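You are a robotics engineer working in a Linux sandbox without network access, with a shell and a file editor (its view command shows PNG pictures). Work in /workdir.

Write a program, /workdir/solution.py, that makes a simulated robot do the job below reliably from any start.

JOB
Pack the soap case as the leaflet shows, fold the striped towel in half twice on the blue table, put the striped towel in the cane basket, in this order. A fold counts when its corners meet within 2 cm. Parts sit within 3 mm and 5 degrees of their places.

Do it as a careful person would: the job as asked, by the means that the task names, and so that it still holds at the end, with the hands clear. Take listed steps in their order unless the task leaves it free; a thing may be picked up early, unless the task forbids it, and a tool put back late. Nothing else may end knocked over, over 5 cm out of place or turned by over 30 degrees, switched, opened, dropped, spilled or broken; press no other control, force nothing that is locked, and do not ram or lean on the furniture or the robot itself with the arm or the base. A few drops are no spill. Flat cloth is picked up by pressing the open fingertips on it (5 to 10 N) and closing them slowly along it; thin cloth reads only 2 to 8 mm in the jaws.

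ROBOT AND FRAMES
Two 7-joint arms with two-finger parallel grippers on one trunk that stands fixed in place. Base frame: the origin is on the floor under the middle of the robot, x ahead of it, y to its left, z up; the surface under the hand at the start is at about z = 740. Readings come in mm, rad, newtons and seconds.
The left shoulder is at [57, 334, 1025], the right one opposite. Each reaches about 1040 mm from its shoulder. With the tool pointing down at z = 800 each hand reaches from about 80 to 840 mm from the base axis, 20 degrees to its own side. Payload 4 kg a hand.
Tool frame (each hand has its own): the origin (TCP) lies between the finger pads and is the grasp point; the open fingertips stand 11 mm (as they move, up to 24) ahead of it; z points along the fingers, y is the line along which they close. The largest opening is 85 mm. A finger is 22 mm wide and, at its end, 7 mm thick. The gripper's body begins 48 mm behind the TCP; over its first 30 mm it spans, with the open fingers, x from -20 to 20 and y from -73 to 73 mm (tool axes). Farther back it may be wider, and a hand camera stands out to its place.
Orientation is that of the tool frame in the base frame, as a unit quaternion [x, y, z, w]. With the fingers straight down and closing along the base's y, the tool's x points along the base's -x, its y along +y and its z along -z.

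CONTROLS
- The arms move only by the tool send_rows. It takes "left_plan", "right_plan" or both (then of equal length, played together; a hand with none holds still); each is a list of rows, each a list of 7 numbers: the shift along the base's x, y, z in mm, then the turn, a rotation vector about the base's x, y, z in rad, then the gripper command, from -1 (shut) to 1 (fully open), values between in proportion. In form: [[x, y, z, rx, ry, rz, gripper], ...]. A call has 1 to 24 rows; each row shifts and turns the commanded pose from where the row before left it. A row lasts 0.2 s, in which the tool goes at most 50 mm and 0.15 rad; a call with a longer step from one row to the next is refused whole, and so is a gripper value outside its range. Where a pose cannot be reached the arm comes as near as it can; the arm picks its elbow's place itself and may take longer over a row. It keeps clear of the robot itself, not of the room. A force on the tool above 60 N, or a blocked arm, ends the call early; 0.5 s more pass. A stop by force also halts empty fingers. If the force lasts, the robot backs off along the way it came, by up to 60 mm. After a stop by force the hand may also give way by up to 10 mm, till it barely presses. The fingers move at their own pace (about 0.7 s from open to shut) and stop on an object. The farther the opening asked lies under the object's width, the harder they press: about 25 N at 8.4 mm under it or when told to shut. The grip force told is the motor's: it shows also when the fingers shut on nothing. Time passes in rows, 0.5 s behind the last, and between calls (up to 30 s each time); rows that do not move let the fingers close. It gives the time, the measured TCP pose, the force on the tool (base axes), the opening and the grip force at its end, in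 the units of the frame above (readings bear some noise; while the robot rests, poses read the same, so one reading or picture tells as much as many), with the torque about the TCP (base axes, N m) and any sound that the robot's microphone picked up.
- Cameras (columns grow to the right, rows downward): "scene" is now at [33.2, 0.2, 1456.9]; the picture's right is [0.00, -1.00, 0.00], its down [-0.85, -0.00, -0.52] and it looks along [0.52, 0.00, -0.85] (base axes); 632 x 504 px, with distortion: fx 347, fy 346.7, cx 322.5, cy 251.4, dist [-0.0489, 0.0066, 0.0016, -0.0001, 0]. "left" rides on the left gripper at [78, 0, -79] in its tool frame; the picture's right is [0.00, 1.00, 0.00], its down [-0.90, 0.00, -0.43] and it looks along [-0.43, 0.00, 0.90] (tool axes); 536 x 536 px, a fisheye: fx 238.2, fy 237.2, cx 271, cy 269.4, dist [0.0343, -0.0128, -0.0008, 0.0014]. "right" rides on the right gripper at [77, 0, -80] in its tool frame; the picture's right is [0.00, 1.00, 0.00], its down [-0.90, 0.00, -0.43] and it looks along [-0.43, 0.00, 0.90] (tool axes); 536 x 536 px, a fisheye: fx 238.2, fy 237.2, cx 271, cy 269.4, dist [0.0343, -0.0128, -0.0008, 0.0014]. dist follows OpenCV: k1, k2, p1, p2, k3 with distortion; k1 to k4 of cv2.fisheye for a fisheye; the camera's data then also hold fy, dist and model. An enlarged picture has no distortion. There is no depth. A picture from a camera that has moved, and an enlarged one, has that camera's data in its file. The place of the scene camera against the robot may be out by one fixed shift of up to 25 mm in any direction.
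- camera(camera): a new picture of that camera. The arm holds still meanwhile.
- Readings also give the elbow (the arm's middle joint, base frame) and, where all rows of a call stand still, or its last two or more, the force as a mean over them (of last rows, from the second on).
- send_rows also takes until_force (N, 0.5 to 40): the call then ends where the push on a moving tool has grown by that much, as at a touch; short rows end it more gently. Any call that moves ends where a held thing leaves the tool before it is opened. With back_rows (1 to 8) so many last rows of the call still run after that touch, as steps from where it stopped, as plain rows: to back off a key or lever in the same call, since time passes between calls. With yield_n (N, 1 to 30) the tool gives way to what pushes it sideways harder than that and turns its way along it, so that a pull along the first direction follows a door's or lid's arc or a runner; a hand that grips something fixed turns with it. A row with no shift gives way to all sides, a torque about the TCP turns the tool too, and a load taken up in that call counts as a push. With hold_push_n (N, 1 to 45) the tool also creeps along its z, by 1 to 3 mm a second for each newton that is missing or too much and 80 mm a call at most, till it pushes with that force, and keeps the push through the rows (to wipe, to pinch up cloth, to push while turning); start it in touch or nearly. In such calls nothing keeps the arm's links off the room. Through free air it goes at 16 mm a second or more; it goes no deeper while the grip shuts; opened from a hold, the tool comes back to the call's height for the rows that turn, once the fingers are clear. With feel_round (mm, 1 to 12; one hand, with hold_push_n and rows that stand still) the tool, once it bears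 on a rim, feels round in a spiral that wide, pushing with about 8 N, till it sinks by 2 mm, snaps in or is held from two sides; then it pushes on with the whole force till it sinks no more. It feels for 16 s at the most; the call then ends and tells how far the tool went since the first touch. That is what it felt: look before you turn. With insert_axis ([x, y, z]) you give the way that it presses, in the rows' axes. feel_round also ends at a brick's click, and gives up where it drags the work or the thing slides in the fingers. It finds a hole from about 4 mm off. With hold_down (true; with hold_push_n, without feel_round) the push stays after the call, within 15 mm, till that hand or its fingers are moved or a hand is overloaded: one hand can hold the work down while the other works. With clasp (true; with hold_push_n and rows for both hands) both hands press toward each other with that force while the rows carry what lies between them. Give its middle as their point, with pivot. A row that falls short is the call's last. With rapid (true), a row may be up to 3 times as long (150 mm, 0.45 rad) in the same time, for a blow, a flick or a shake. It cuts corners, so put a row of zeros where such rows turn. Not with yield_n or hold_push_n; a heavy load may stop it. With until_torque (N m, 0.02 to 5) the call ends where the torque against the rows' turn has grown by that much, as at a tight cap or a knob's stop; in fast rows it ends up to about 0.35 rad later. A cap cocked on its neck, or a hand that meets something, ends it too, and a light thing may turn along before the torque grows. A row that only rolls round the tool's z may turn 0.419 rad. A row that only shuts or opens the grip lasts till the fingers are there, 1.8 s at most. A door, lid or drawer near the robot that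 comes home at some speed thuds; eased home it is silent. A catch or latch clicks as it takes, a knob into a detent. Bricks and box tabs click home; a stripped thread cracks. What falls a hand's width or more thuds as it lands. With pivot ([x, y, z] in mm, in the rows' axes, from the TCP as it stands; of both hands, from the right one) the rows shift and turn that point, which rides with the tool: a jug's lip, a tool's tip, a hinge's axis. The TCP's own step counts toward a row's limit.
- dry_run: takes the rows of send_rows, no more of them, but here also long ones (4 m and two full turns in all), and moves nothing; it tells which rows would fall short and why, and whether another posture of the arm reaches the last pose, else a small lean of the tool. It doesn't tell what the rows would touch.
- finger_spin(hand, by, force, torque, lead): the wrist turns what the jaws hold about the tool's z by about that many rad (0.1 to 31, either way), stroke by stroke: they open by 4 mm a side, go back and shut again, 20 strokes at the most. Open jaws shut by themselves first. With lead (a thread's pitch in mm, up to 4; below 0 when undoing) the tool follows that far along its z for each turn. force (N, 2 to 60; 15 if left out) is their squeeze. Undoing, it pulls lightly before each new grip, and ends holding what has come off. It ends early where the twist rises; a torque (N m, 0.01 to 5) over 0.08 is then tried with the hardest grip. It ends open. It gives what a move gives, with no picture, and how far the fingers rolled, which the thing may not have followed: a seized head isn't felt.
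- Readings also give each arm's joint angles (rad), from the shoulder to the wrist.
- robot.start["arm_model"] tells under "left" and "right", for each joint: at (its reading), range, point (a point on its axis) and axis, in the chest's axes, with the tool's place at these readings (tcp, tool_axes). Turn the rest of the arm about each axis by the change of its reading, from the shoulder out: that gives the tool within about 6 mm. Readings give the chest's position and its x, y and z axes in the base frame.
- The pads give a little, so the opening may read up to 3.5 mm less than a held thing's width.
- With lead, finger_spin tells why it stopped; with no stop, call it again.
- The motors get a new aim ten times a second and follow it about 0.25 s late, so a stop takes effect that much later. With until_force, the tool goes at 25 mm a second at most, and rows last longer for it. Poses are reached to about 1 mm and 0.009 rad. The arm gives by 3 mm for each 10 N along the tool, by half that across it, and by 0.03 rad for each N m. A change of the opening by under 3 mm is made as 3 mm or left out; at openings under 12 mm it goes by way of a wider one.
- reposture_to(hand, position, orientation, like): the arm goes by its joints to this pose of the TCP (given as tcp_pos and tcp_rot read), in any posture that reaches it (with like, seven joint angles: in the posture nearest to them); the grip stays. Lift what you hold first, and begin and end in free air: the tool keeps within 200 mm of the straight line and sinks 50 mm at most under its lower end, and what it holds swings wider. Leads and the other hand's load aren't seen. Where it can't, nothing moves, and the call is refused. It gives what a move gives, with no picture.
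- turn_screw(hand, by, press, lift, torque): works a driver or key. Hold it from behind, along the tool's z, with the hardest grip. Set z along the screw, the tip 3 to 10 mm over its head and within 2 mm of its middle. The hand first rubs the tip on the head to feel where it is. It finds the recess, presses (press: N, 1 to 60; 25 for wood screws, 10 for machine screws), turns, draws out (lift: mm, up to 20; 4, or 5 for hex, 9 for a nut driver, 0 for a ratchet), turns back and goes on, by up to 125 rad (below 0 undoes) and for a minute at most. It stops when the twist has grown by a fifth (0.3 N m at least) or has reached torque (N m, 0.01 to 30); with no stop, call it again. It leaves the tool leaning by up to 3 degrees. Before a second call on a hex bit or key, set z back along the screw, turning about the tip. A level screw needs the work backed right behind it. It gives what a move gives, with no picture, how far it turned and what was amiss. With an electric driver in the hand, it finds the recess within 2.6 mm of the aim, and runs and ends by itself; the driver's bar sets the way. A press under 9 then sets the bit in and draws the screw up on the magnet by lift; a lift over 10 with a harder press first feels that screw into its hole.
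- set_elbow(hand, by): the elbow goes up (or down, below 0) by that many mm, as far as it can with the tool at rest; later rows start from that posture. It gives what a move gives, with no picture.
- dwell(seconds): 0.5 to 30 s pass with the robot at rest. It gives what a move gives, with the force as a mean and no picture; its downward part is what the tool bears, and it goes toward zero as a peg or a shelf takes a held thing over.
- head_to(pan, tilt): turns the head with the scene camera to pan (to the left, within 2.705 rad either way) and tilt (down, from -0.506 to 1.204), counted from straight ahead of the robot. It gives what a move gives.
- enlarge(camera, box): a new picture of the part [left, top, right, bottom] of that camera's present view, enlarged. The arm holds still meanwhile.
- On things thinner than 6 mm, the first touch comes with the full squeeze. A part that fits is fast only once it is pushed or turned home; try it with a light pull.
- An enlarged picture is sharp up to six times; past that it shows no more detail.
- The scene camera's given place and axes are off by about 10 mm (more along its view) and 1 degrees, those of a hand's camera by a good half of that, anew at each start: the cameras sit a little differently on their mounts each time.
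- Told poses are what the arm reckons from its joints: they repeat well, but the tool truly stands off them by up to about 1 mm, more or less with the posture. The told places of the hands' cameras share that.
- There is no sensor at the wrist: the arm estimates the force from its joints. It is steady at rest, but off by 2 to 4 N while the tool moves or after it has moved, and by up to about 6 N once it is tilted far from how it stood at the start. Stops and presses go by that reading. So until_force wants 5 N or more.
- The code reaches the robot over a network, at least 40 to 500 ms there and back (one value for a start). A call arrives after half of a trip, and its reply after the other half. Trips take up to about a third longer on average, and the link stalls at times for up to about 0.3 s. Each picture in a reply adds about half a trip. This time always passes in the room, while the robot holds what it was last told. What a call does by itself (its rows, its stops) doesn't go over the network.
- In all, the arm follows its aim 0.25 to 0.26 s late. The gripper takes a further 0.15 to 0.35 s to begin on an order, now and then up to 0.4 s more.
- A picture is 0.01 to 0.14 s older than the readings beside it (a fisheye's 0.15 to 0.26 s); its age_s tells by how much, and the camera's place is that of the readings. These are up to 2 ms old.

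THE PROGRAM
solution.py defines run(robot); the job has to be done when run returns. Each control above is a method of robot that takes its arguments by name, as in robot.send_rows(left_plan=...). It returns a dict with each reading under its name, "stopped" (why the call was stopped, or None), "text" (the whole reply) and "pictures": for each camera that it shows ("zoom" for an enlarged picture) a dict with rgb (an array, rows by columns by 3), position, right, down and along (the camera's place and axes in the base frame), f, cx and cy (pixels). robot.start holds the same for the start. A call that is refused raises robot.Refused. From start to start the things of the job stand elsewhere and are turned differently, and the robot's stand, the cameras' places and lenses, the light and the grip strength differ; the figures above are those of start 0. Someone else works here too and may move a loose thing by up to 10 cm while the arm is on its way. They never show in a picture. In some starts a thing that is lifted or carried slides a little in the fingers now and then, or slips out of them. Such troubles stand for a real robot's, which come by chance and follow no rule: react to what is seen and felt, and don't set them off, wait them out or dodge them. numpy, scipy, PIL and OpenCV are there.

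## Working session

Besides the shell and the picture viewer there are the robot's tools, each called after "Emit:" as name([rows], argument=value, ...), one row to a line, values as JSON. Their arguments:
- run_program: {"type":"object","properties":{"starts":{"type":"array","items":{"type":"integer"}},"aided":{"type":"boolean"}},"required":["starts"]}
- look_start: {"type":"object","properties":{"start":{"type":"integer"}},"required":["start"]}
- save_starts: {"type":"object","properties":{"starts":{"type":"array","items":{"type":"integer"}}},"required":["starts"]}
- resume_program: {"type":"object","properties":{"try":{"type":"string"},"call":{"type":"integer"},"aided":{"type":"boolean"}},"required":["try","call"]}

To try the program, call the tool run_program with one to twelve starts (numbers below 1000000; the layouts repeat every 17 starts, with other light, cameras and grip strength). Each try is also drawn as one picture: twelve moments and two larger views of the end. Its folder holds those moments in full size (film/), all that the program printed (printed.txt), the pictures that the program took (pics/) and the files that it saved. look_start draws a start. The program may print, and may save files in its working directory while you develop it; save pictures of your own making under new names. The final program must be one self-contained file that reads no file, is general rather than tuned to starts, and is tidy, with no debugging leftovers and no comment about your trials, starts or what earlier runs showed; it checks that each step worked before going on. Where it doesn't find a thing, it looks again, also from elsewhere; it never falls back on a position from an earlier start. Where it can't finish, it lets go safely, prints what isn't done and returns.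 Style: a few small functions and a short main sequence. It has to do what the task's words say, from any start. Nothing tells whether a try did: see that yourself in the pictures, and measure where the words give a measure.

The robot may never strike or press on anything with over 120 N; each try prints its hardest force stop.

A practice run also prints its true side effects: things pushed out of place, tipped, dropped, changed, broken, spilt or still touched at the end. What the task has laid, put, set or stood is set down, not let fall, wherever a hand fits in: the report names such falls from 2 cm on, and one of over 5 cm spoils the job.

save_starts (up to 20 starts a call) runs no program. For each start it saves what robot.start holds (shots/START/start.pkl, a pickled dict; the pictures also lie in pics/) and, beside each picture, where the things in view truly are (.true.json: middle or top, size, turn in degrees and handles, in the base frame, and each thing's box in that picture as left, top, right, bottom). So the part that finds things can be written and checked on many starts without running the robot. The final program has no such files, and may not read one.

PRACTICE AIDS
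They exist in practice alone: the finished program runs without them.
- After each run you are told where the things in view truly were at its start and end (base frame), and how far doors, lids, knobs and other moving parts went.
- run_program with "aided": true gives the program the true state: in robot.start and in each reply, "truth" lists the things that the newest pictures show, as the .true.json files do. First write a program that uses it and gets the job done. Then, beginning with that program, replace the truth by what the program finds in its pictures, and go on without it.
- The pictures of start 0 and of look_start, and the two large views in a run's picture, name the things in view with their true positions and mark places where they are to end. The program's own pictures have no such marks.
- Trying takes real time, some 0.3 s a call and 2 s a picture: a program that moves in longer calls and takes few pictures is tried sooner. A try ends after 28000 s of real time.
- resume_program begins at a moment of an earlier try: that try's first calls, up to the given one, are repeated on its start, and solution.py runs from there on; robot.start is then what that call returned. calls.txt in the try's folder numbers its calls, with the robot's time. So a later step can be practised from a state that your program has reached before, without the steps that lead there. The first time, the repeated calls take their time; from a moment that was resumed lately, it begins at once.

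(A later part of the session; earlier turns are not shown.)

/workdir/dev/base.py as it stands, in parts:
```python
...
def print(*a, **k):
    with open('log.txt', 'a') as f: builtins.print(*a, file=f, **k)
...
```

Emit:
run_program(starts=[220,237,254,271,288,305], aided=true)

```text
start 220: the program ran to its end; ended at 62 s after 22 calls; force stops 0; side effects: hamam towel is still touched; picture: runs/017_start220/film.png
truly, at the start (base frame, mm): copper soap case middle [591.0, 302.0, 756.0], turned -89.0 degrees; soap strainer middle [437.0, 235.0, 761.0], turned 119.0 degrees; laurel soap middle [458.0, 397.0, 757.0], turned 101.0 degrees; rose soap middle [537.0, 437.0, 757.0], turned 123.0 degrees; pumice stone middle [455.0, 482.0, 757.0], turned 86.0 degrees; henna pot middle [618.0, 509.0, 757.0], turned -173.0 degrees; copper case lid middle [708.0, 364.0, 769.0], turned -80.0 degrees; striped towel middle [587.0, -70.0, 741.0], its own corners [[445.0, 140.0, 741.0], [443.0, -262.0, 741.0], [720.0, -273.0, 741.0], [722.0, 127.0, 741.0]], 100% lying open; blue table top [700.0, -20.0, 740.0], turned -90.0 degrees; hamam basket top [577.0, -427.0, 745.0], turned -91.0 degrees; leaflet middle [920.0, 177.0, 873.0], turned -94.0 degrees
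truly, at the end (base frame, mm): copper soap case middle [591.0, 302.0, 756.0], turned -89.0 degrees; soap strainer middle [437.0, 235.0, 761.0], turned 119.0 degrees; laurel soap middle [458.0, 397.0, 757.0], turned 101.0 degrees; rose soap middle [537.0, 437.0, 757.0], turned 123.0 degrees; pumice stone middle [455.0, 482.0, 757.0], turned 86.0 degrees; henna pot middle [618.0, 509.0, 757.0], turned -173.0 degrees; copper case lid middle [708.0, 364.0, 769.0], turned -80.0 degrees; striped towel middle [539.0, -72.0, 830.0], its own corners [[487.0, -20.0, 741.0], [477.0, -85.0, 742.0], [484.0, -106.0, 741.0], [504.0, -31.0, 741.0]], 13% lying open; blue table top [700.0, -20.0, 740.0], turned -90.0 degrees; hamam basket top [577.0, -427.0, 745.0], turned -91.0 degrees; cane basket middle [577.0, -427.0, 760.0], turned -91.0 degrees; leaflet middle [920.0, 177.0, 873.0], turned -94.0 degrees

start 237: the program ran to its end; ended at 60 s after 22 calls; force stops 0; side effects: hamam towel is still touched; picture: runs/017_start237/film.png
truly, at the start (base frame, mm): copper soap case middle [591.0, 302.0, 756.0], turned -89.0 degrees; soap strainer middle [437.0, 235.0, 761.0], turned 119.0 degrees; laurel soap middle [458.0, 397.0, 757.0], turned 101.0 degrees; rose soap middle [537.0, 437.0, 757.0], turned 123.0 degrees; pumice stone middle [455.0, 482.0, 757.0], turned 86.0 degrees; henna pot middle [618.0, 509.0, 757.0], turned -173.0 degrees; copper case lid middle [708.0, 364.0, 769.0], turned -80.0 degrees; striped towel middle [587.0, -70.0, 741.0], its own corners [[445.0, 140.0, 741.0], [443.0, -262.0, 741.0], [720.0, -273.0, 741.0], [722.0, 127.0, 741.0]], 100% lying open; blue table top [700.0, -20.0, 740.0], turned -90.0 degrees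; hamam basket top [577.0, -427.0, 745.0], turned -91.0 degrees; cane basket middle [577.0, -427.0, 760.0], turned -91.0 degrees
truly, at the end (base frame, mm): copper soap case middle [591.0, 302.0, 756.0], turned -89.0 degrees; soap strainer middle [437.0, 235.0, 761.0], turned 119.0 degrees; laurel soap middle [458.0, 397.0, 757.0], turned 101.0 degrees; rose soap middle [537.0, 437.0, 757.0], turned 123.0 degrees; pumice stone middle [455.0, 482.0, 757.0], turned 86.0 degrees; henna pot middle [618.0, 509.0, 757.0], turned -173.0 degrees; copper case lid middle [708.0, 364.0, 769.0], turned -80.0 degrees; striped towel middle [542.0, -73.0, 833.0], its own corners [[496.0, -41.0, 741.0], [481.0, -81.0, 744.0], [494.0, -103.0, 741.0], [501.0, -46.0, 741.0]], 10% lying open; blue table top [700.0, -20.0, 740.0], turned -90.0 degrees; hamam basket top [577.0, -427.0, 745.0], turned -91.0 degrees; cane basket middle [577.0, -427.0, 760.0], turned -91.0 degrees; leaflet middle [920.0, 177.0, 873.0], turned -94.0 degrees

start 254: the program ran to its end; ended at 64 s after 22 calls; force stops 0; side effects: hamam towel is still touched; picture: runs/017_start254/film.png
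truly, at the start (base frame, mm): copper soap case middle [591.0, 302.0, 756.0], turned -89.0 degrees; soap strainer middle [437.0, 235.0, 761.0], turned 119.0 degrees; laurel soap middle [458.0, 396.0, 757.0], turned 101.0 degrees; rose soap middle [537.0, 437.0, 757.0], turned 122.0 degrees; pumice stone middle [455.0, 482.0, 757.0], turned 86.0 degrees; henna pot middle [618.0, 509.0, 757.0], turned -173.0 degrees; copper case lid middle [708.0, 363.0, 769.0], turned -80.0 degrees; striped towel middle [586.0, -70.0, 741.0], its own corners [[445.0, 139.0, 741.0], [443.0, -262.0, 741.0], [720.0, -274.0, 741.0], [722.0, 127.0, 741.0]], 100% lying open; blue table top [700.0, -20.0, 740.0], turned -90.0 degrees; hamam basket top [576.0, -428.0, 745.0], turned -91.0 degrees
truly, at the end (base frame, mm): copper soap case middle [591.0, 302.0, 756.0], turned -89.0 degrees; soap strainer middle [437.0, 235.0, 761.0], turned 119.0 degrees; laurel soap middle [458.0, 396.0, 757.0], turned 101.0 degrees; rose soap middle [537.0, 437.0, 757.0], turned 122.0 degrees; pumice stone middle [455.0, 482.0, 757.0], turned 86.0 degrees; henna pot middle [618.0, 509.0, 757.0], turned -173.0 degrees; copper case lid middle [708.0, 363.0, 769.0], turned -80.0 degrees; striped towel middle [541.0, -73.0, 815.0], its own corners [[474.0, -27.0, 742.0], [473.0, -104.0, 741.0], [478.0, -129.0, 741.0], [488.0, -27.0, 741.0]], 18% lying open; blue table top [700.0, -20.0, 740.0], turned -90.0 degrees; hamam basket top [576.0, -428.0, 745.0], turned -91.0 degrees; cane basket middle [576.0, -428.0, 760.0], turned -91.0 degrees; leaflet middle [920.0, 176.0, 873.0], turned -94.0 degrees

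start 271: the program ran to its end; ended at 51 s after 22 calls; force stops 0; side effects: hamam towel is still touched; picture: runs/017_start271/film.png
truly, at the start (base frame, mm): copper soap case middle [591.0, 302.0, 756.0], turned -89.0 degrees; soap strainer middle [437.0, 235.0, 761.0], turned 119.0 degrees; laurel soap middle [458.0, 396.0, 757.0], turned 101.0 degrees; rose soap middle [537.0, 437.0, 757.0], turned 122.0 degrees; pumice stone middle [455.0, 482.0, 757.0], turned 86.0 degrees; henna pot middle [618.0, 509.0, 757.0], turned -173.0 degrees; copper case lid middle [708.0, 363.0, 769.0], turned -80.0 degrees; striped towel middle [586.0, -70.0, 741.0], its own corners [[445.0, 139.0, 741.0], [443.0, -262.0, 741.0], [720.0, -274.0, 741.0], [722.0, 127.0, 741.0]], 100% lying open; blue table top [700.0, -20.0, 740.0], turned -90.0 degrees; hamam basket top [576.0, -428.0, 745.0], turned -91.0 degrees
truly, at the end (base frame, mm): copper soap case middle [591.0, 302.0, 756.0], turned -89.0 degrees; soap strainer middle [437.0, 235.0, 761.0], turned 119.0 degrees; laurel soap middle [458.0, 396.0, 757.0], turned 101.0 degrees; rose soap middle [537.0, 437.0, 757.0], turned 122.0 degrees; pumice stone middle [455.0, 482.0, 757.0], turned 86.0 degrees; henna pot middle [618.0, 509.0, 757.0], turned -173.0 degrees; copper case lid middle [708.0, 363.0, 769.0], turned -80.0 degrees; striped towel middle [536.0, -72.0, 799.0], its own corners [[467.0, 17.0, 742.0], [463.0, -137.0, 741.0], [469.0, -158.0, 741.0], [480.0, 13.0, 741.0]], 26% lying open; blue table top [700.0, -20.0, 740.0], turned -90.0 degrees; hamam basket top [576.0, -428.0, 745.0], turned -91.0 degrees; cane basket middle [576.0, -428.0, 760.0], turned -91.0 degrees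; leaflet middle [920.0, 176.0, 873.0], turned -94.0 degrees

start 288: the program ran to its end; ended at 65 s after 22 calls; force stops 0; side effects: hamam towel is still touched; picture: runs/017_start288/film.png
truly, at the start (base frame, mm): copper soap case middle [591.0, 302.0, 756.0], turned -89.0 degrees; soap strainer middle [437.0, 235.0, 761.0], turned 119.0 degrees; laurel soap middle [458.0, 396.0, 757.0], turned 101.0 degrees; rose soap middle [537.0, 437.0, 757.0], turned 122.0 degrees; pumice stone middle [455.0, 482.0, 757.0], turned 86.0 degrees; henna pot middle [618.0, 509.0, 757.0], turned -173.0 degrees; copper case lid middle [708.0, 363.0, 769.0], turned -80.0 degrees; striped towel middle [586.0, -70.0, 741.0], its own corners [[445.0, 139.0, 741.0], [443.0, -262.0, 741.0], [720.0, -274.0, 741.0], [722.0, 127.0, 741.0]], 100% lying open; blue table top [700.0, -20.0, 740.0], turned -90.0 degrees; hamam basket top [576.0, -428.0, 745.0], turned -91.0 degrees
truly, at the end (base frame, mm): copper soap case middle [591.0, 302.0, 756.0], turned -89.0 degrees; soap strainer middle [437.0, 235.0, 761.0], turned 119.0 degrees; laurel soap middle [458.0, 396.0, 757.0], turned 101.0 degrees; rose soap middle [537.0, 437.0, 757.0], turned 122.0 degrees; pumice stone middle [455.0, 482.0, 757.0], turned 86.0 degrees; henna pot middle [618.0, 509.0, 757.0], turned -173.0 degrees; copper case lid middle [708.0, 363.0, 769.0], turned -80.0 degrees; striped towel middle [539.0, -72.0, 831.0], its own corners [[475.0, -29.0, 741.0], [466.0, -84.0, 752.0], [493.0, -93.0, 741.0], [493.0, -35.0, 741.0]], 10% lying open; blue table top [700.0, -20.0, 740.0], turned -90.0 degrees; hamam basket top [576.0, -428.0, 745.0], turned -91.0 degrees; cane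 basket middle [576.0, -428.0, 760.0], turned -91.0 degrees; leaflet middle [920.0, 176.0, 873.0], turned -94.0 degrees

start 305: the program ran to its end; ended at 64 s after 22 calls; force stops 0; side effects: hamam towel is still touched; picture: runs/017_start305/film.png
truly, at the start (base frame, mm): copper soap case middle [591.0, 302.0, 756.0], turned -89.0 degrees; soap strainer middle [437.0, 235.0, 761.0], turned 119.0 degrees; laurel soap middle [458.0, 396.0, 757.0], turned 101.0 degrees; rose soap middle [537.0, 437.0, 757.0], turned 122.0 degrees; pumice stone middle [455.0, 482.0, 757.0], turned 86.0 degrees; henna pot middle [618.0, 509.0, 757.0], turned -173.0 degrees; copper case lid middle [708.0, 363.0, 769.0], turned -80.0 degrees; striped towel middle [586.0, -70.0, 741.0], its own corners [[445.0, 139.0, 741.0], [443.0, -262.0, 741.0], [720.0, -274.0, 741.0], [722.0, 127.0, 741.0]], 100% lying open; blue table top [700.0, -20.0, 740.0], turned -90.0 degrees; hamam basket top [576.0, -428.0, 745.0], turned -91.0 degrees
truly, at the end (base frame, mm): copper soap case middle [591.0, 302.0, 756.0], turned -89.0 degrees; soap strainer middle [437.0, 235.0, 761.0], turned 119.0 degrees; laurel soap middle [458.0, 396.0, 757.0], turned 101.0 degrees; rose soap middle [537.0, 437.0, 757.0], turned 122.0 degrees; pumice stone middle [455.0, 482.0, 757.0], turned 86.0 degrees; henna pot middle [618.0, 509.0, 757.0], turned -173.0 degrees; copper case lid middle [708.0, 363.0, 769.0], turned -80.0 degrees; striped towel middle [557.0, -73.0, 801.0], its own corners [[490.0, 21.0, 741.0], [500.0, -147.0, 741.0], [512.0, -161.0, 741.0], [516.0, 5.0, 741.0]], 23% lying open; blue table top [700.0, -20.0, 740.0], turned -90.0 degrees; hamam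 basket top [576.0, -428.0, 745.0], turned -91.0 degrees; cane basket middle [576.0, -428.0, 760.0], turned -91.0 degrees; leaflet middle [920.0, 176.0, 873.0], turned -94.0 degrees
```

```bash
cd /workdir; cat runs/017_*/log.txt | cut -c1-130
```

```text
V 0 50 8 -4 7 50 0
pinch 29.6  | l z766.2 o2.4 g24.0 | r z765.7 o5.4 g3.4
hang 36.5  | l z901.7 o2.4 g24.0 | r z900.5 o2.4 g24.2
   hang1 420,142,17 416,-259,11 417,-272,14 426,128,15 top 152 open 0.13 spread 414
   FOLD1 472,142,1 467,-260,1 472,-273,0 473,128,0 top 15 open 0.53 spread 415
   pairs [  1. -14.] [  5. -13.]
pinch 58.3  | l z766.9 o3.7 g24.2 | r z765.0 o1.7 g23.8
   pinched 466,114,2 472,-238,1 479,-252,0 472,105,0 top 24 open 0.47 spread 366
   SHORT lift left 34 [465.  -72.2 927.8] [0.422, 0.801, -0.798, 1.281, 0.663, 1.253, 1.897]
V 1 50 14 -4 10 50 1
pinch 25.3  | l z765.9 o2.4 g35.6 | r z764.9 o2.4 g35.9
hang 31.5  | l z900.9 o2.4 g35.4 | r z900.5 o2.4 g36.0
   hang1 401,141,17 412,-260,15 422,-273,16 426,127,15 top 152 open 0.1 spread 415
   FOLD1 473,141,1 468,-261,1 474,-273,0 476,127,0 top 16 open 0.55 spread 414
   pairs [  3. -14.] [  6. -12.]
pinch 57.0  | l z766.3 o5.1 g5.3 | r z764.7 o1.7 g35.6
   pinched 469,115,2 476,-238,1 482,-251,0 477,104,0 top 24 open 0.47 spread 366
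   SHORT lift left 33 [466.  -72.5 928.9] [0.419, 0.805, -0.805, 1.274, 0.665, 1.258, 1.901]
V 2 46 10 8 10 50 2
pinch 29.1  | l z765.6 o2.4 g27.3 | r z765.7 o3.6 g2.9
hang 35.7  | l z901.3 o2.4 g27.4 | r z901.0 o2.4 g27.9
   hang1 401,141,17 410,-260,14 413,-272,15 420,125,14 top 152 open 0.1 spread 413
   FOLD1 473,141,1 467,-261,1 473,-270,0 477,126,0 top 16 open 0.54 spread 411
   pairs [  4. -15.] [ 6. -9.]
pinch 60.2  | l z767.1 o6.0 g4.9 | r z765.5 o4.4 g3.8
   pinched 469,116,2 473,-238,1 482,-252,0 478,106,0 top 23 open 0.48 spread 368
   SHORT lift left 53 [478.9 -72.5 908.5] [0.422, 0.834, -0.775, 1.272, 0.677, 1.22, 1.909]
V 3 54 10 22 13 50 3
pinch 22.2  | l z765.8 o5.1 g6.2 | r z765.8 o3.2 g3.7
hang 28.8  | l z900.3 o2.6 g33.9 | r z900.6 o2.6 g33.8
   hang1 403,141,18 415,-259,13 417,-272,15 428,128,15 top 152 open 0.1 spread 413
   FOLD1 473,142,1 467,-260,1 474,-272,0 476,129,0 top 16 open 0.55 spread 414
   pairs [  3. -13.] [  7. -12.]
pinch 48.5  | l z766.8 o7.7 g30.1 | r z765.1 o1.6 g33.5
   pinched 483,118,2 475,-240,1 482,-253,0 487,105,0 top 22 open 0.46 spread 371
   SHORT lift left 71 [492.7 -70.3 890.5] [0.407, 0.881, -0.787, 1.255, 0.714, 1.213, 1.916]
V 4 50 5 -4 10 58 4
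pinch 29.9  | l z765.5 o2.5 g34.5 | r z765.9 o2.5 g34.0
hang 36.0  | l z901.4 o2.5 g34.5 | r z900.6 o2.5 g33.6
   hang1 417,141,16 406,-260,13 412,-272,15 422,125,14 top 152 open 0.09 spread 413
   FOLD1 472,140,0 467,-261,1 474,-272,0 474,125,0 top 16 open 0.55 spread 412
   pairs [  2. -15.] [  7. -11.]
pinch 61.2  | l z765.4 o4.0 g12.8 | r z765.9 o2.9 g33.6
   pinched 461,109,2 467,-235,1 479,-251,0 471,101,0 top 21 open 0.47 spread 360
   SHORT lift left 33 [465.2 -72.9 928.7] [0.426, 0.805, -0.799, 1.271, 0.661, 1.262, 1.904]
V 5 50 10 22 13 70 5
pinch 26.0  | l z765.6 o2.4 g29.6 | r z765.2 o2.4 g29.8
hang 32.4  | l z900.8 o2.4 g29.0 | r z900.2 o2.4 g29.9
   hang1 403,141,18 412,-260,14 417,-272,15 422,125,14 top 151 open 0.1 spread 413
   FOLD1 473,141,1 468,-260,1 474,-271,0 477,126,0 top 16 open 0.54 spread 412
   pairs [  4. -15.] [  6. -11.]
pinch 60.1  | l z767.2 o11.9 g27.6 | r z765.4 o5.1 g2.9
   pinched 474,109,2 489,-238,1 499,-251,0 481,97,0 top 22 open 0.45 spread 361
   SHORT lift left 72 [492.8 -72.1 890. ] [0.422, 0.873, -0.756, 1.257, 0.695, 1.199, 1.92]
```

```bash
cd /workdir && cat dev/base.py
```

```text
import numpy as np, cv2
from scipy.spatial.transform import Rotation as Rot

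DOWN = np.diag([-1.0, 1.0, -1.0])
def down(yaw): return Rot.from_euler('z', yaw).as_matrix() @ DOWN

class Bot:
    def __init__(s, robot):
        s.r = robot; s.last = robot.start
        s.grip = {h: robot.start[h+'_opening']/42.5-1 if robot.start[h+'_opening']<84 else 1.0 for h in ('left','right')}
    def pos(s, h): return np.array(s.last[h+'_tcp_pos'], float)
    def rot(s, h): return Rot.from_quat(s.last[h+'_tcp_rot']).as_matrix()
    def send(s, **kw):
        s.last = s.r.send_rows(**kw); return s.last
    def move(s, h, p=None, R=None, grip=None, step=45, settle=1, **kw):
        d = np.zeros(3) if p is None else np.array(p, float)-s.pos(h)
        w = np.zeros(3) if R is None else Rot.from_matrix(R @ s.rot(h).T).as_rotvec()
        if grip is not None: s.grip[h] = grip
        n = int(max(1, np.ceil(np.linalg.norm(d)/step), np.ceil(np.linalg.norm(w)/0.14)))
        rows = [[*(d/n), *(w/n), s.grip[h]]]*n + [[0]*6+[s.grip[h]]]*settle
        rows = [[float(x) for x in r] for r in rows]
        for i in range(0, len(rows), 24):
            r = s.send(**{h+'_plan': rows[i:i+24]}, **kw)
            if r['stopped']: break
        return r

class View:
    def __init__(s, p):
        s.rgb = p.get('rgb'); s.C = np.array(p['position'], float)
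        M = np.array([p['right'], p['down'], p['along']], float).T
        U, _, Vt = np.linalg.svd(M); s.R = U @ Vt
        s.f = np.array([p['f'], p.get('fy', p['f'])]); s.c = np.array([p['cx'], p['cy']])
        s.model = p.get('model'); s.dist = np.array(p.get('dist', [0]*5), float)
    def project(s, P):
        q = (np.asarray(P, float)-s.C) @ s.R
        if s.model == 'fisheye':
            r = np.hypot(q[..., 0], q[..., 1]); t = np.arctan2(r, q[..., 2]); k = s.dist
            td = t*(1+k[0]*t**2+k[1]*t**4+k[2]*t**6+k[3]*t**8)
            return q[..., :2]*(td/np.maximum(r, 1e-9))[..., None]*s.f+s.c
        x, y = q[..., 0]/q[..., 2], q[..., 1]/q[..., 2]
        if s.model:
            k1, k2, p1, p2, k3 = s.dist; r2 = x*x+y*y; g = 1+k1*r2+k2*r2**2+k3*r2**3
            x, y = x*g+2*p1*x*y+p2*(r2+2*x*x), y*g+p1*(r2+2*y*y)+2*p2*x*y
        return np.stack([x, y], -1)*s.f+s.c
    def ray(s, uv):
        n = (np.asarray(uv, float)-s.c)/s.f
        if s.model == 'fisheye':
            td = np.maximum(np.hypot(n[..., 0], n[..., 1]), 1e-9); t = td.copy(); k = s.dist
            for _ in range(8): t = td/(1+k[0]*t**2+k[1]*t**4+k[2]*t**6+k[3]*t**8)
            d = np.concatenate([n*(np.sin(t)/td)[..., None], np.cos(t)[..., None]], -1)
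        else:
            if s.model: n = cv2.undistortPoints(n.reshape(-1, 1, 2), np.eye(3), s.dist).reshape(n.shape)
            d = np.concatenate([n, np.ones(n.shape[:-1]+(1,))], -1)
        return d @ s.R.T
    def on_plane(s, uv, z):
        d = s.ray(uv); return s.C+d*((z-s.C[2])/d[..., 2])[..., None]

def zoom(robot, v, cam, P, half):
    u = v.project(P)
    return robot.enlarge(camera=cam, box=[int(round(x)) for x in (u[0]-half, u[1]-half, u[0]+half, u[1]+half)])

def truth(b, name, cam='scene'):
    r = b.r.camera(camera=cam)
    return next((t for t in r['truth'] if t['name'] == name), None)
def op(mm): return float(np.clip(mm/42.5-1, -1, 1))
def go(b, tg, step=45, settle=1, rstep=0.14, **kw):
    """tg: hand -> list of (p,R,grip) waypoints"""
    cur = {h: (b.pos(h), b.rot(h)) for h in tg}; plans = {h: [] for h in tg}
    for k in range(len(next(iter(tg.values())))):
        dw = {}
        for h in tg:
            p, R, g = tg[h][k]; p = cur[h][0] if p is None else np.array(p, float); R = cur[h][1] if R is None else R
            dw[h] = (p-cur[h][0], Rot.from_matrix(R @ cur[h][1].T).as_rotvec()); cur[h] = (p, R)
            if g is not None: b.grip[h] = g
        n = int(max(max(1, np.ceil(np.linalg.norm(d)/step), np.ceil(np.linalg.norm(w)/rstep)) for d, w in dw.values()))
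        for h, (d, w) in dw.items(): plans[h] += [[*(d/n).tolist(), *(w/n).tolist(), b.grip[h]]]*n
    for h in tg: plans[h] += [[0]*6+[b.grip[h]]]*settle
    for i in range(0, len(plans[h]), 24):
        r = b.send(**{h+'_plan': p[i:i+24] for h, p in plans.items()}, **kw)
        if r['stopped']: print('STOP', r['stopped'][:90]); break
    return r
def show(b, tag, hs=('left', 'right')):
    r = b.last
    print(tag, r['time'], (r['stopped'] or '')[:60], *[f"| {h[0]} z{r[h+'_tcp_pos'][2]} o{r[h+'_opening']} g{r[h+'_grip_force']}" for h in hs])
def start_no():
    import os, re
    return os.getcwd()
def corners(b):
    t = truth(b, 'striped towel'); c = np.array(t['own_corners'])
    print('   corners', c.astype(int).tolist(), 'top', t['top_z'], 'open', t['lies_open']); return c
H=('left','right'); Z=np.array([0,0,1.])
at=lambda p,z:np.array([p[0],p[1],z])
import builtins, os
def print(*a, **k):
    with open('log.txt', 'a') as f: builtins.print(*a, file=f, **k)
START = int(os.getcwd().split('start')[-1].split('_')[0]) if 'start' in os.getcwd() else 0
LIKE = [-0.36, 0.37, -0.6, 1.62, 0.22, 1.21, 1.29]
SG = {'left': 1, 'right': -1}
def home(b):
    for h in H:
        b.last = b.r.reposture_to(hand=h, position=[480, 300*SG[h], 1000], orientation=Rot.from_matrix(down(SG[h]*np.pi/2)).as_quat().tolist(), like=LIKE)

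def unit(v): v=np.array([v[0],v[1],0.]); return v/np.linalg.norm(v)
def ang(v): return np.arctan2(v[1],v[0])
def tilt(d, a):
    """fingers lean to point along horizontal d"""
    return Rot.from_rotvec(np.cross(d, Z)*a).as_matrix()
def pinch(b, P, R, o, F=7, n=10):
    hs = list(P)
    tip = lambda h, z: at(P[h], z)-R[h][:, 2]*22
    go(b, {h: [(tip(h, 840), R[h], op(o)), (tip(h, 752), None, None)] for h in hs})
    b.send(**{h+'_plan': [[0]*6+[op(o)]]*8 for h in hs}, hold_push_n=F); show(b, 'touch', hs)
    b.send(**{h+'_plan': [[0]*6+[op(x)] for x in list(np.linspace(o, 0, n))+[0, 0]] for h in hs}, hold_push_n=F)
    for h in hs: b.grip[h] = -1
    show(b, 'pinch', hs)
def lay(b, P, R, d, L, lean=0.35, over=1.15, zend=749, rel=40, z0=740):
    hs = list(P); top = z0+L+12
    ss = np.linspace(0, 1, 9)[1:]
    def pose(h, s):
        Q = tilt(-d, lean*s) @ R[h]
        return at(P[h]+d*L*over*s, top+(zend-top)*s)-Q[:, 2]*24, Q, None
    go(b, {h: [pose(h, s) for s in ss] for h in hs}, step=25); show(b, 'laid', hs)
    corners(b); b.r.camera(camera=hs[-1])
    go(b, {h: [(None, None, op(rel))] for h in hs}, settle=3)
    go(b, {h: [(b.pos(h)+d*30+Z*15, None, None), (b.pos(h)+d*20+Z*110, R[h], None)] for h in hs}, step=25)
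    c = corners(b); b.r.camera(camera=hs[-1]); return c
def hang(b, P, R, L):
    hs = list(P)
    go(b, {h: [(b.pos(h)+Z*60, None, None), (at(P[h], 740+L+12)-R[h][:, 2]*24, R[h], None)] for h in hs}, step=20, settle=3); show(b, 'lift', hs)
    corners(b); b.r.camera(camera=hs[-1])
def spread(c): return round(max(np.linalg.norm(p-q) for p in c for q in c))
class Abort(Exception): pass
def run(robot):
    try: main(robot)
    except Abort: pass
def arrive(b, hs, want, tag):
    for h in hs:
        e = np.linalg.norm(b.pos(h)-want[h])
        if e > 12:
            print('   SHORT', tag, h, round(e), b.pos(h), b.last[h+'_joint angles']); raise Abort()
def go2(b, tg, tag='', **kw):
    r = go(b, tg, **kw)
    if r['stopped'] and 'left the tool' in r['stopped']:
        r = go(b, {h: [tg[h][-1]] for h in tg}, **kw)
    w = {h: [p for p, _, _ in tg[h] if p is not None] for h in tg}
    arrive(b, [h for h in w if w[h]], {h: w[h][-1] for h in w if w[h]}, tag)
    return r
def tipto(P, z, R, k=22): return at(P, z)-R[:, 2]*k
def cs(b, tag, pic=None):
    t = truth(b, 'striped towel'); c = np.array(t['own_corners'])
    print('  ', tag, *['%d,%d,%d' % (p[0], p[1], p[2]-741) for p in c], 'top', int(t['top_z']-741), 'open', t['lies_open'], 'spread', spread(c))
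    if pic: b.r.camera(camera=pic)
    return c
def hover(b, P, R, o, z=752):
    go2(b, {h: [(tipto(P[h], 830, R[h]), R[h], op(o[h] if isinstance(o, dict) else o)), (tipto(P[h], z[h] if isinstance(z, dict) else z, R[h]), None, None)] for h in P}, 'hover')
def press_close(b, hs, o, F=7, n=10):
    b.send(**{h+'_plan': [[0]*6+[op(o)]]*8 for h in hs}, hold_push_n=F)
    b.send(**{h+'_plan': [[0]*6+[op(x)] for x in list(np.linspace(o, 0, n))+[0, 0]] for h in hs}, hold_push_n=F)
    for h in hs: b.grip[h] = -1
    show(b, 'pinch', hs)
def lift(b, P, R, L, shift=np.zeros(3), z0=740):
    go2(b, {h: [(b.pos(h)+Z*30, None, None)] for h in P}, 'lift0', step=15, settle=0)
    go2(b, {h: [(tipto(P[h], z0+L+5, R[h], 24), R[h], None)] for h in P}, 'lift', step=20, settle=2)
    if np.linalg.norm(shift) > 0:
        go2(b, {h: [(tipto(P[h]+shift, z0+L+5, R[h], 24), R[h], None)] for h in P}, 'shift', step=20, settle=3)
    show(b, 'hang', list(P)); return {h: P[h]+shift for h in P}
def lay2(b, P, R, d, L, lean=0.35, over=1.15, zend=749, rel=40, z0=740):
    hs = list(P); top = z0+L+5
    def pose(h, s):
        Q = tilt(-d, lean*s) @ R[h]
        return tipto(P[h]+d*L*over*s, top+(zend-top)*s, Q, 24), Q, None
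    go2(b, {h: [pose(h, s) for s in np.linspace(0, 1, 9)[1:]] for h in hs}, 'lay', step=25)
    cs(b, 'laid')
    go(b, {h: [(None, None, op(rel))] for h in hs}, settle=3)
    go2(b, {h: [(b.pos(h)+d*30+Z*15, None, None), (b.pos(h)+d*10+Z*130, R[h], None)] for h in hs}, 'up', step=25)
def rz(a): return Rot.from_euler('z', a).as_matrix()
def liftrot(b, P, R, L, a, C2):
    C = np.mean([P[h] for h in P], 0); C = at(C, 0); C2 = at(C2, 0)
    go2(b, {h: [(b.pos(h)+Z*30, None, None)] for h in P}, 'lift0', step=15, settle=0)
    def pose(h, s, z):
        Q = rz(a*s) @ R[h]; return tipto(C+(C2-C)*s+rz(a*s) @ (at(P[h], 0)-C), z, Q, 24), Q, None
    go2(b, {h: [pose(h, s, 740+(L+5)*z) for s, z in [(0, .5), (.25, .7), (.5, .85), (.75, .95), (1, 1)]] for h in P}, 'liftrot', step=20, rstep=.08, settle=3)
    show(b, 'hang', list(P))
    return {h: C2+rz(a) @ (at(P[h], 0)-C) for h in P}, {h: rz(a) @ R[h] for h in P}
def lay3(b, P, R, d, L, lean=0.35, zend=749, z0=740, drag=25):
    """hanging length L below the fingertips; graze first"""
    hs = list(P)
    path = [(0, L+12), (25, L-2), (55, L-20)]+[(55+(L-55+30+drag)*s, (L-20)+(zend-z0-L+20)*s) for s in np.linspace(0, 1, 7)[1:]]
    def pose(h, x, z):
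        Q = tilt(-d, lean*x/path[-1][0]) @ R[h]; return tipto(P[h]+d*x, z0+z, Q, 24), Q, None
    go2(b, {h: [pose(h, x, z) for x, z in path] for h in hs}, 'lay', step=20)
def leave(b, hs, R, d, rel=40):
    go(b, {h: [(None, None, op(rel))] for h in hs}, settle=3)
    go2(b, {h: [(b.pos(h)+d*30+Z*15, None, None), (b.pos(h)+d*10+Z*130, R[h], None)] for h in hs}, 'up', step=25)
def slide_grip(b, hs, o0, o1, d, F=7, n=10, touch=True):
    """change the opening, shifting by d * half the change in closing"""
    if touch: b.send(**{h+'_plan': [[0]*6+[op(o0)]]*8 for h in hs}, hold_push_n=F)
    s = (np.array(d, float)*(o0-o1)/2/n).tolist()
    b.send(**{h+'_plan': [s+[0, 0, 0, op(x)] for x in np.linspace(o0, o1, n+1)[1:]]+[[0]*6+[op(o1)]]*2 for h in hs}, hold_push_n=F)
    for h in hs: b.grip[h] = op(o1)
    show(b, 'grip', hs)
def foldA(b, robot, xend=400):
    T = {t['name']: t for t in robot.start['truth']}; c = np.array(T['striped towel']['own_corners'])
    nl, nr, fr, fl = c
    ey = unit(nl+fl-nr-fr); ex = np.cross(ey, Z); yaw = ang(ex)
    R = {'left': down(yaw+np.pi/2), 'right': down(yaw-np.pi/2)}
    P = {'left': (fl+nl)/2-ey*28, 'right': (fr+nr)/2+ey*28}
    hover(b, P, R, 60); press_close(b, H, 60)
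    P = lift(b, P, R, 120, ex*(xend+165-c[:, 0].mean())); cs(b, 'hang1')
    lay3(b, P, R, -ex, 109); leave(b, H, R, -ex); c = cs(b, 'FOLD1')
    print('   pairs', np.linalg.norm(c[0]-c[3]).round(), np.linalg.norm(c[1]-c[2]).round())
    return c, ex, ey, yaw
def pinch2(b, hs, o, F=7, d=(0, 0, 0), step=6):
    b.send(**{h+'_plan': [[0]*6+[op(o)]]*8 for h in hs}, hold_push_n=F)
    os_ = list(np.linspace(o, 15, int(round((o-15)/step))+1))+[0]
    rows = [(np.array(d, float)*(p-max(q, 4))/2).tolist()+[0, 0, 0, op(q)] for p, q in zip(os_, os_[1:])]+[[0]*6+[-1]]*3
    b.send(**{h+'_plan': rows for h in hs}, hold_push_n=F)
    for h in hs: b.grip[h] = -1
    show(b, 'pinch', hs)
def foldA(b, robot, xend=590, inset=15, F=7, o=60, off=0):
    T = {t['name']: t for t in robot.start['truth']}; c = np.array(T['striped towel']['own_corners'])
    nl, nr, fr, fl = c
    ey = unit(nl+fl-nr-fr); ex = np.cross(ey, Z); yaw = ang(ex)
    R = {'left': down(yaw+np.pi/2), 'right': down(yaw-np.pi/2)}
    P = {'left': (fl+nl)/2-ey*(inset+6)+ex*off, 'right': (fr+nr)/2+ey*(inset-6)+ex*off}
    hover(b, P, R, o); pinch2(b, H, o, F)
    P = lift(b, P, R, 132, ex*(xend-175-c[:, 0].mean())); cs(b, 'hang1')
    lay3(b, P, R, ex, 120); leave(b, H, R, ex); c = cs(b, 'FOLD1')
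    print('   pairs', (c[3]-c[0])[:2], (c[2]-c[1])[:2])
    return c, ex, ey, yaw
```

```bash
cd /workdir && cat dev/e3.py && cat dev/kin.py && cat dev/util.py && ls runs | tail -30
```

```text
def main(robot):
    b=Bot(robot); home(b); V=START//17%12
    o1,inset,hx,F2,o2,tv=[(50,8,-4,7,50,0),(50,14,-4,10,50,1),(46,10,8,10,50,2),(54,10,22,13,50,3),(50,5,-4,10,58,4),(50,10,22,13,70,5)][V%6]
    print('V',V,o1,inset,hx,F2,o2,tv)
    c,ex,ey,yaw=foldA(b,robot,590,inset,7,o1)
    M=c.mean(0)-ey*6
    R={'left':tilt(ex,.1)@down(yaw),'right':tilt(-ex,.1)@down(yaw-np.pi)}
    P={'left':M+ex*hx,'right':M+ex*128}
    go(b,{'left':[(at(P['left']+ey*130,880),down(yaw+.7),None),(None,R['left'],None)],'right':[(at(P['right']-ey*130,880),down(yaw-2.4),None),(None,R['right'],None)]})
    hover(b,P,R,o2); robot.camera(camera='left'); pinch2(b,H,o2,F2); cs(b,'pinched','left')
    P=lift(b,P,R,193,-ey*70-ex*20); cs(b,'hang2','left')
    lay3(b,P,R,ey,180,zend=751); leave(b,H,R,ey); c=cs(b,'FOLD2','left')
    go(b,{'left':[([450,330,950],down(1),None)]})
    hs=['right']; d=-ey
    o,F,out,sl=[(70,10,8,1),(84,14,8,1),(70,14,-12,-1),(84,14,-12,-1),(60,14,8,1),(70,14,-12,0)][tv]
    E=c.mean(0)+ex*45
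    R={'right':tilt(-d,-.03 if out>0 else 0)@down(yaw-np.pi)}
    A=E-d*(o/2-out)
    hover(b,{'right':A},R,o); pinch2(b,hs,o,F,-d*sl); cs(b,'scooped','right')
    R={'right':down(yaw-np.pi)}
    P=lift(b,{'right':b.pos('right')},R,175,-d*100); cs(b,'hang3','right')
    lay3(b,P,R,d,150,lean=0,zend=753); cs(b,'laid')
    go(b,{'right':[(b.pos('right')+d*20,None,op(50))]},step=6,settle=3); go(b,{'right':[(b.pos('right')+Z*120,None,None)]}); cs(b,'MOVED','right')
import numpy as np, pickle
from scipy.spatial.transform import Rotation as Rot
from scipy.optimize import least_squares
st=pickle.load(open('/workdir/shots/0/start.pkl','rb'))
def fk(h,q):
    m=st['arm_model'][h];R=np.eye(3);t=np.zeros(3);pts=[]
    for p,a,d in zip(m['point'],m['axis'],np.array(q)-m['at']):
        p=np.array(p);pts.append(R@p+t);r=Rot.from_rotvec(np.array(a)/np.linalg.norm(a)*d).as_matrix()
        t=t+R@(p-r@p);R=R@r
    return R@m['tcp']+t+[0,0,1025],R@np.array(m['tool_axes']).T,np.array(pts)+[0,0,1025]
def ik(h,p,R,q0,j3):
    def f(q):
        P,Q,_=fk(h,q);return np.r_[(P-p)/100,Rot.from_matrix(Q@R.T).as_rotvec(),0.01*(q[2]-j3)]
    s=least_squares(f,q0);return s.x,np.abs(s.fun[:6]).max()
if __name__=='__main__':
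    from base import down
    for h,s in(('left',1),('right',-1)):
        q0=np.array(st['arm_model'][h]['at']);q0[6]=1.2
        for j3 in(-.6,-.3,0,.3):
            q,e=ik(h,[480,300*s,1000],down(s*np.pi/2),q0,j3);print(h,q.round(2),round(e,4),fk(h,q)[2][3].round())
    P=fk('left',st['arm_model']['left']['at'])
    print(np.linalg.norm(P[2][3]-P[2][1]),np.linalg.norm(P[2][5]-P[2][3]),np.linalg.norm(P[0]-P[2][5]))
import json, numpy as np
from PIL import Image
def loadpic(f):
    p=json.load(open(f.replace('.png','.json'))); p['rgb']=np.array(Image.open(f).convert('RGB')); return p
012_start288
012_start305
012_start322
012_start339
012_start356
012_start373
012_start390
012_start407
013_start209
013_start379
014_start209
014_start379
015_start220
015_start237
015_start254
015_start271
015_start288
015_start305
016_start220
016_start237
016_start254
016_start271
016_start288
016_start305
017_start220
017_start237
017_start254
017_start271
017_start288
017_start305
```

```bash
cd /workdir && ls dev my | head -80 && grep -n "liftrot" dev/*.py | grep -v "^dev/base" ; cat runs/017_start220/log.txt; cat runs/017_start237/log.txt; python3 -c "
import pickle
st=pickle.load(open('shots/0/start.pkl','rb'))
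for h in ('left','right'): print(st['arm_model'][h]['range'])
"
```

```text
dev:
base.py
crop.py
e1.py
e2.py
e3.py
fitleaf.py
kin.py
leaf.py
mont.py
util.py

my:
a.png
leaf.png
leaf0.png
leafA.png
leafB.png
ov0.png
ov1.png
ov2.png
p1.png
p2.png
p3.png
p5.png
p6.png
dev/e1.py:12:    P,R=liftrot(b,P,R,200,a,C+ey*100); cs(b,'hang1')
V 0 50 8 -4 7 50 0
pinch 29.6  | l z766.2 o2.4 g24.0 | r z765.7 o5.4 g3.4
hang 36.5  | l z901.7 o2.4 g24.0 | r z900.5 o2.4 g24.2
   hang1 420,142,17 416,-259,11 417,-272,14 426,128,15 top 152 open 0.13 spread 414
   FOLD1 472,142,1 467,-260,1 472,-273,0 473,128,0 top 15 open 0.53 spread 415
   pairs [  1. -14.] [  5. -13.]
pinch 58.3  | l z766.9 o3.7 g24.2 | r z765.0 o1.7 g23.8
   pinched 466,114,2 472,-238,1 479,-252,0 472,105,0 top 24 open 0.47 spread 366
   SHORT lift left 34 [465.  -72.2 927.8] [0.422, 0.801, -0.798, 1.281, 0.663, 1.253, 1.897]
V 1 50 14 -4 10 50 1
pinch 25.3  | l z765.9 o2.4 g35.6 | r z764.9 o2.4 g35.9
hang 31.5  | l z900.9 o2.4 g35.4 | r z900.5 o2.4 g36.0
   hang1 401,141,17 412,-260,15 422,-273,16 426,127,15 top 152 open 0.1 spread 415
   FOLD1 473,141,1 468,-261,1 474,-273,0 476,127,0 top 16 open 0.55 spread 414
   pairs [  3. -14.] [  6. -12.]
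pinch 57.0  | l z766.3 o5.1 g5.3 | r z764.7 o1.7 g35.6
   pinched 469,115,2 476,-238,1 482,-251,0 477,104,0 top 24 open 0.47 spread 366
   SHORT lift left 33 [466.  -72.5 928.9] [0.419, 0.805, -0.805, 1.274, 0.665, 1.258, 1.901]
[[-3.05433, 3.05433], [-2.19911, 2.19911], [-3.05433, 3.05433], [0.03491, 2.53073], [-3.05433, 3.05433], [-2.04204, 2.04204], [-3.05433, 3.05433]]
[[-3.05433, 3.05433], [-2.19911, 2.19911], [-3.05433, 3.05433], [0.03491, 2.53073], [-3.05433, 3.05433], [-2.04204, 2.04204], [-3.05433, 3.05433]]
```

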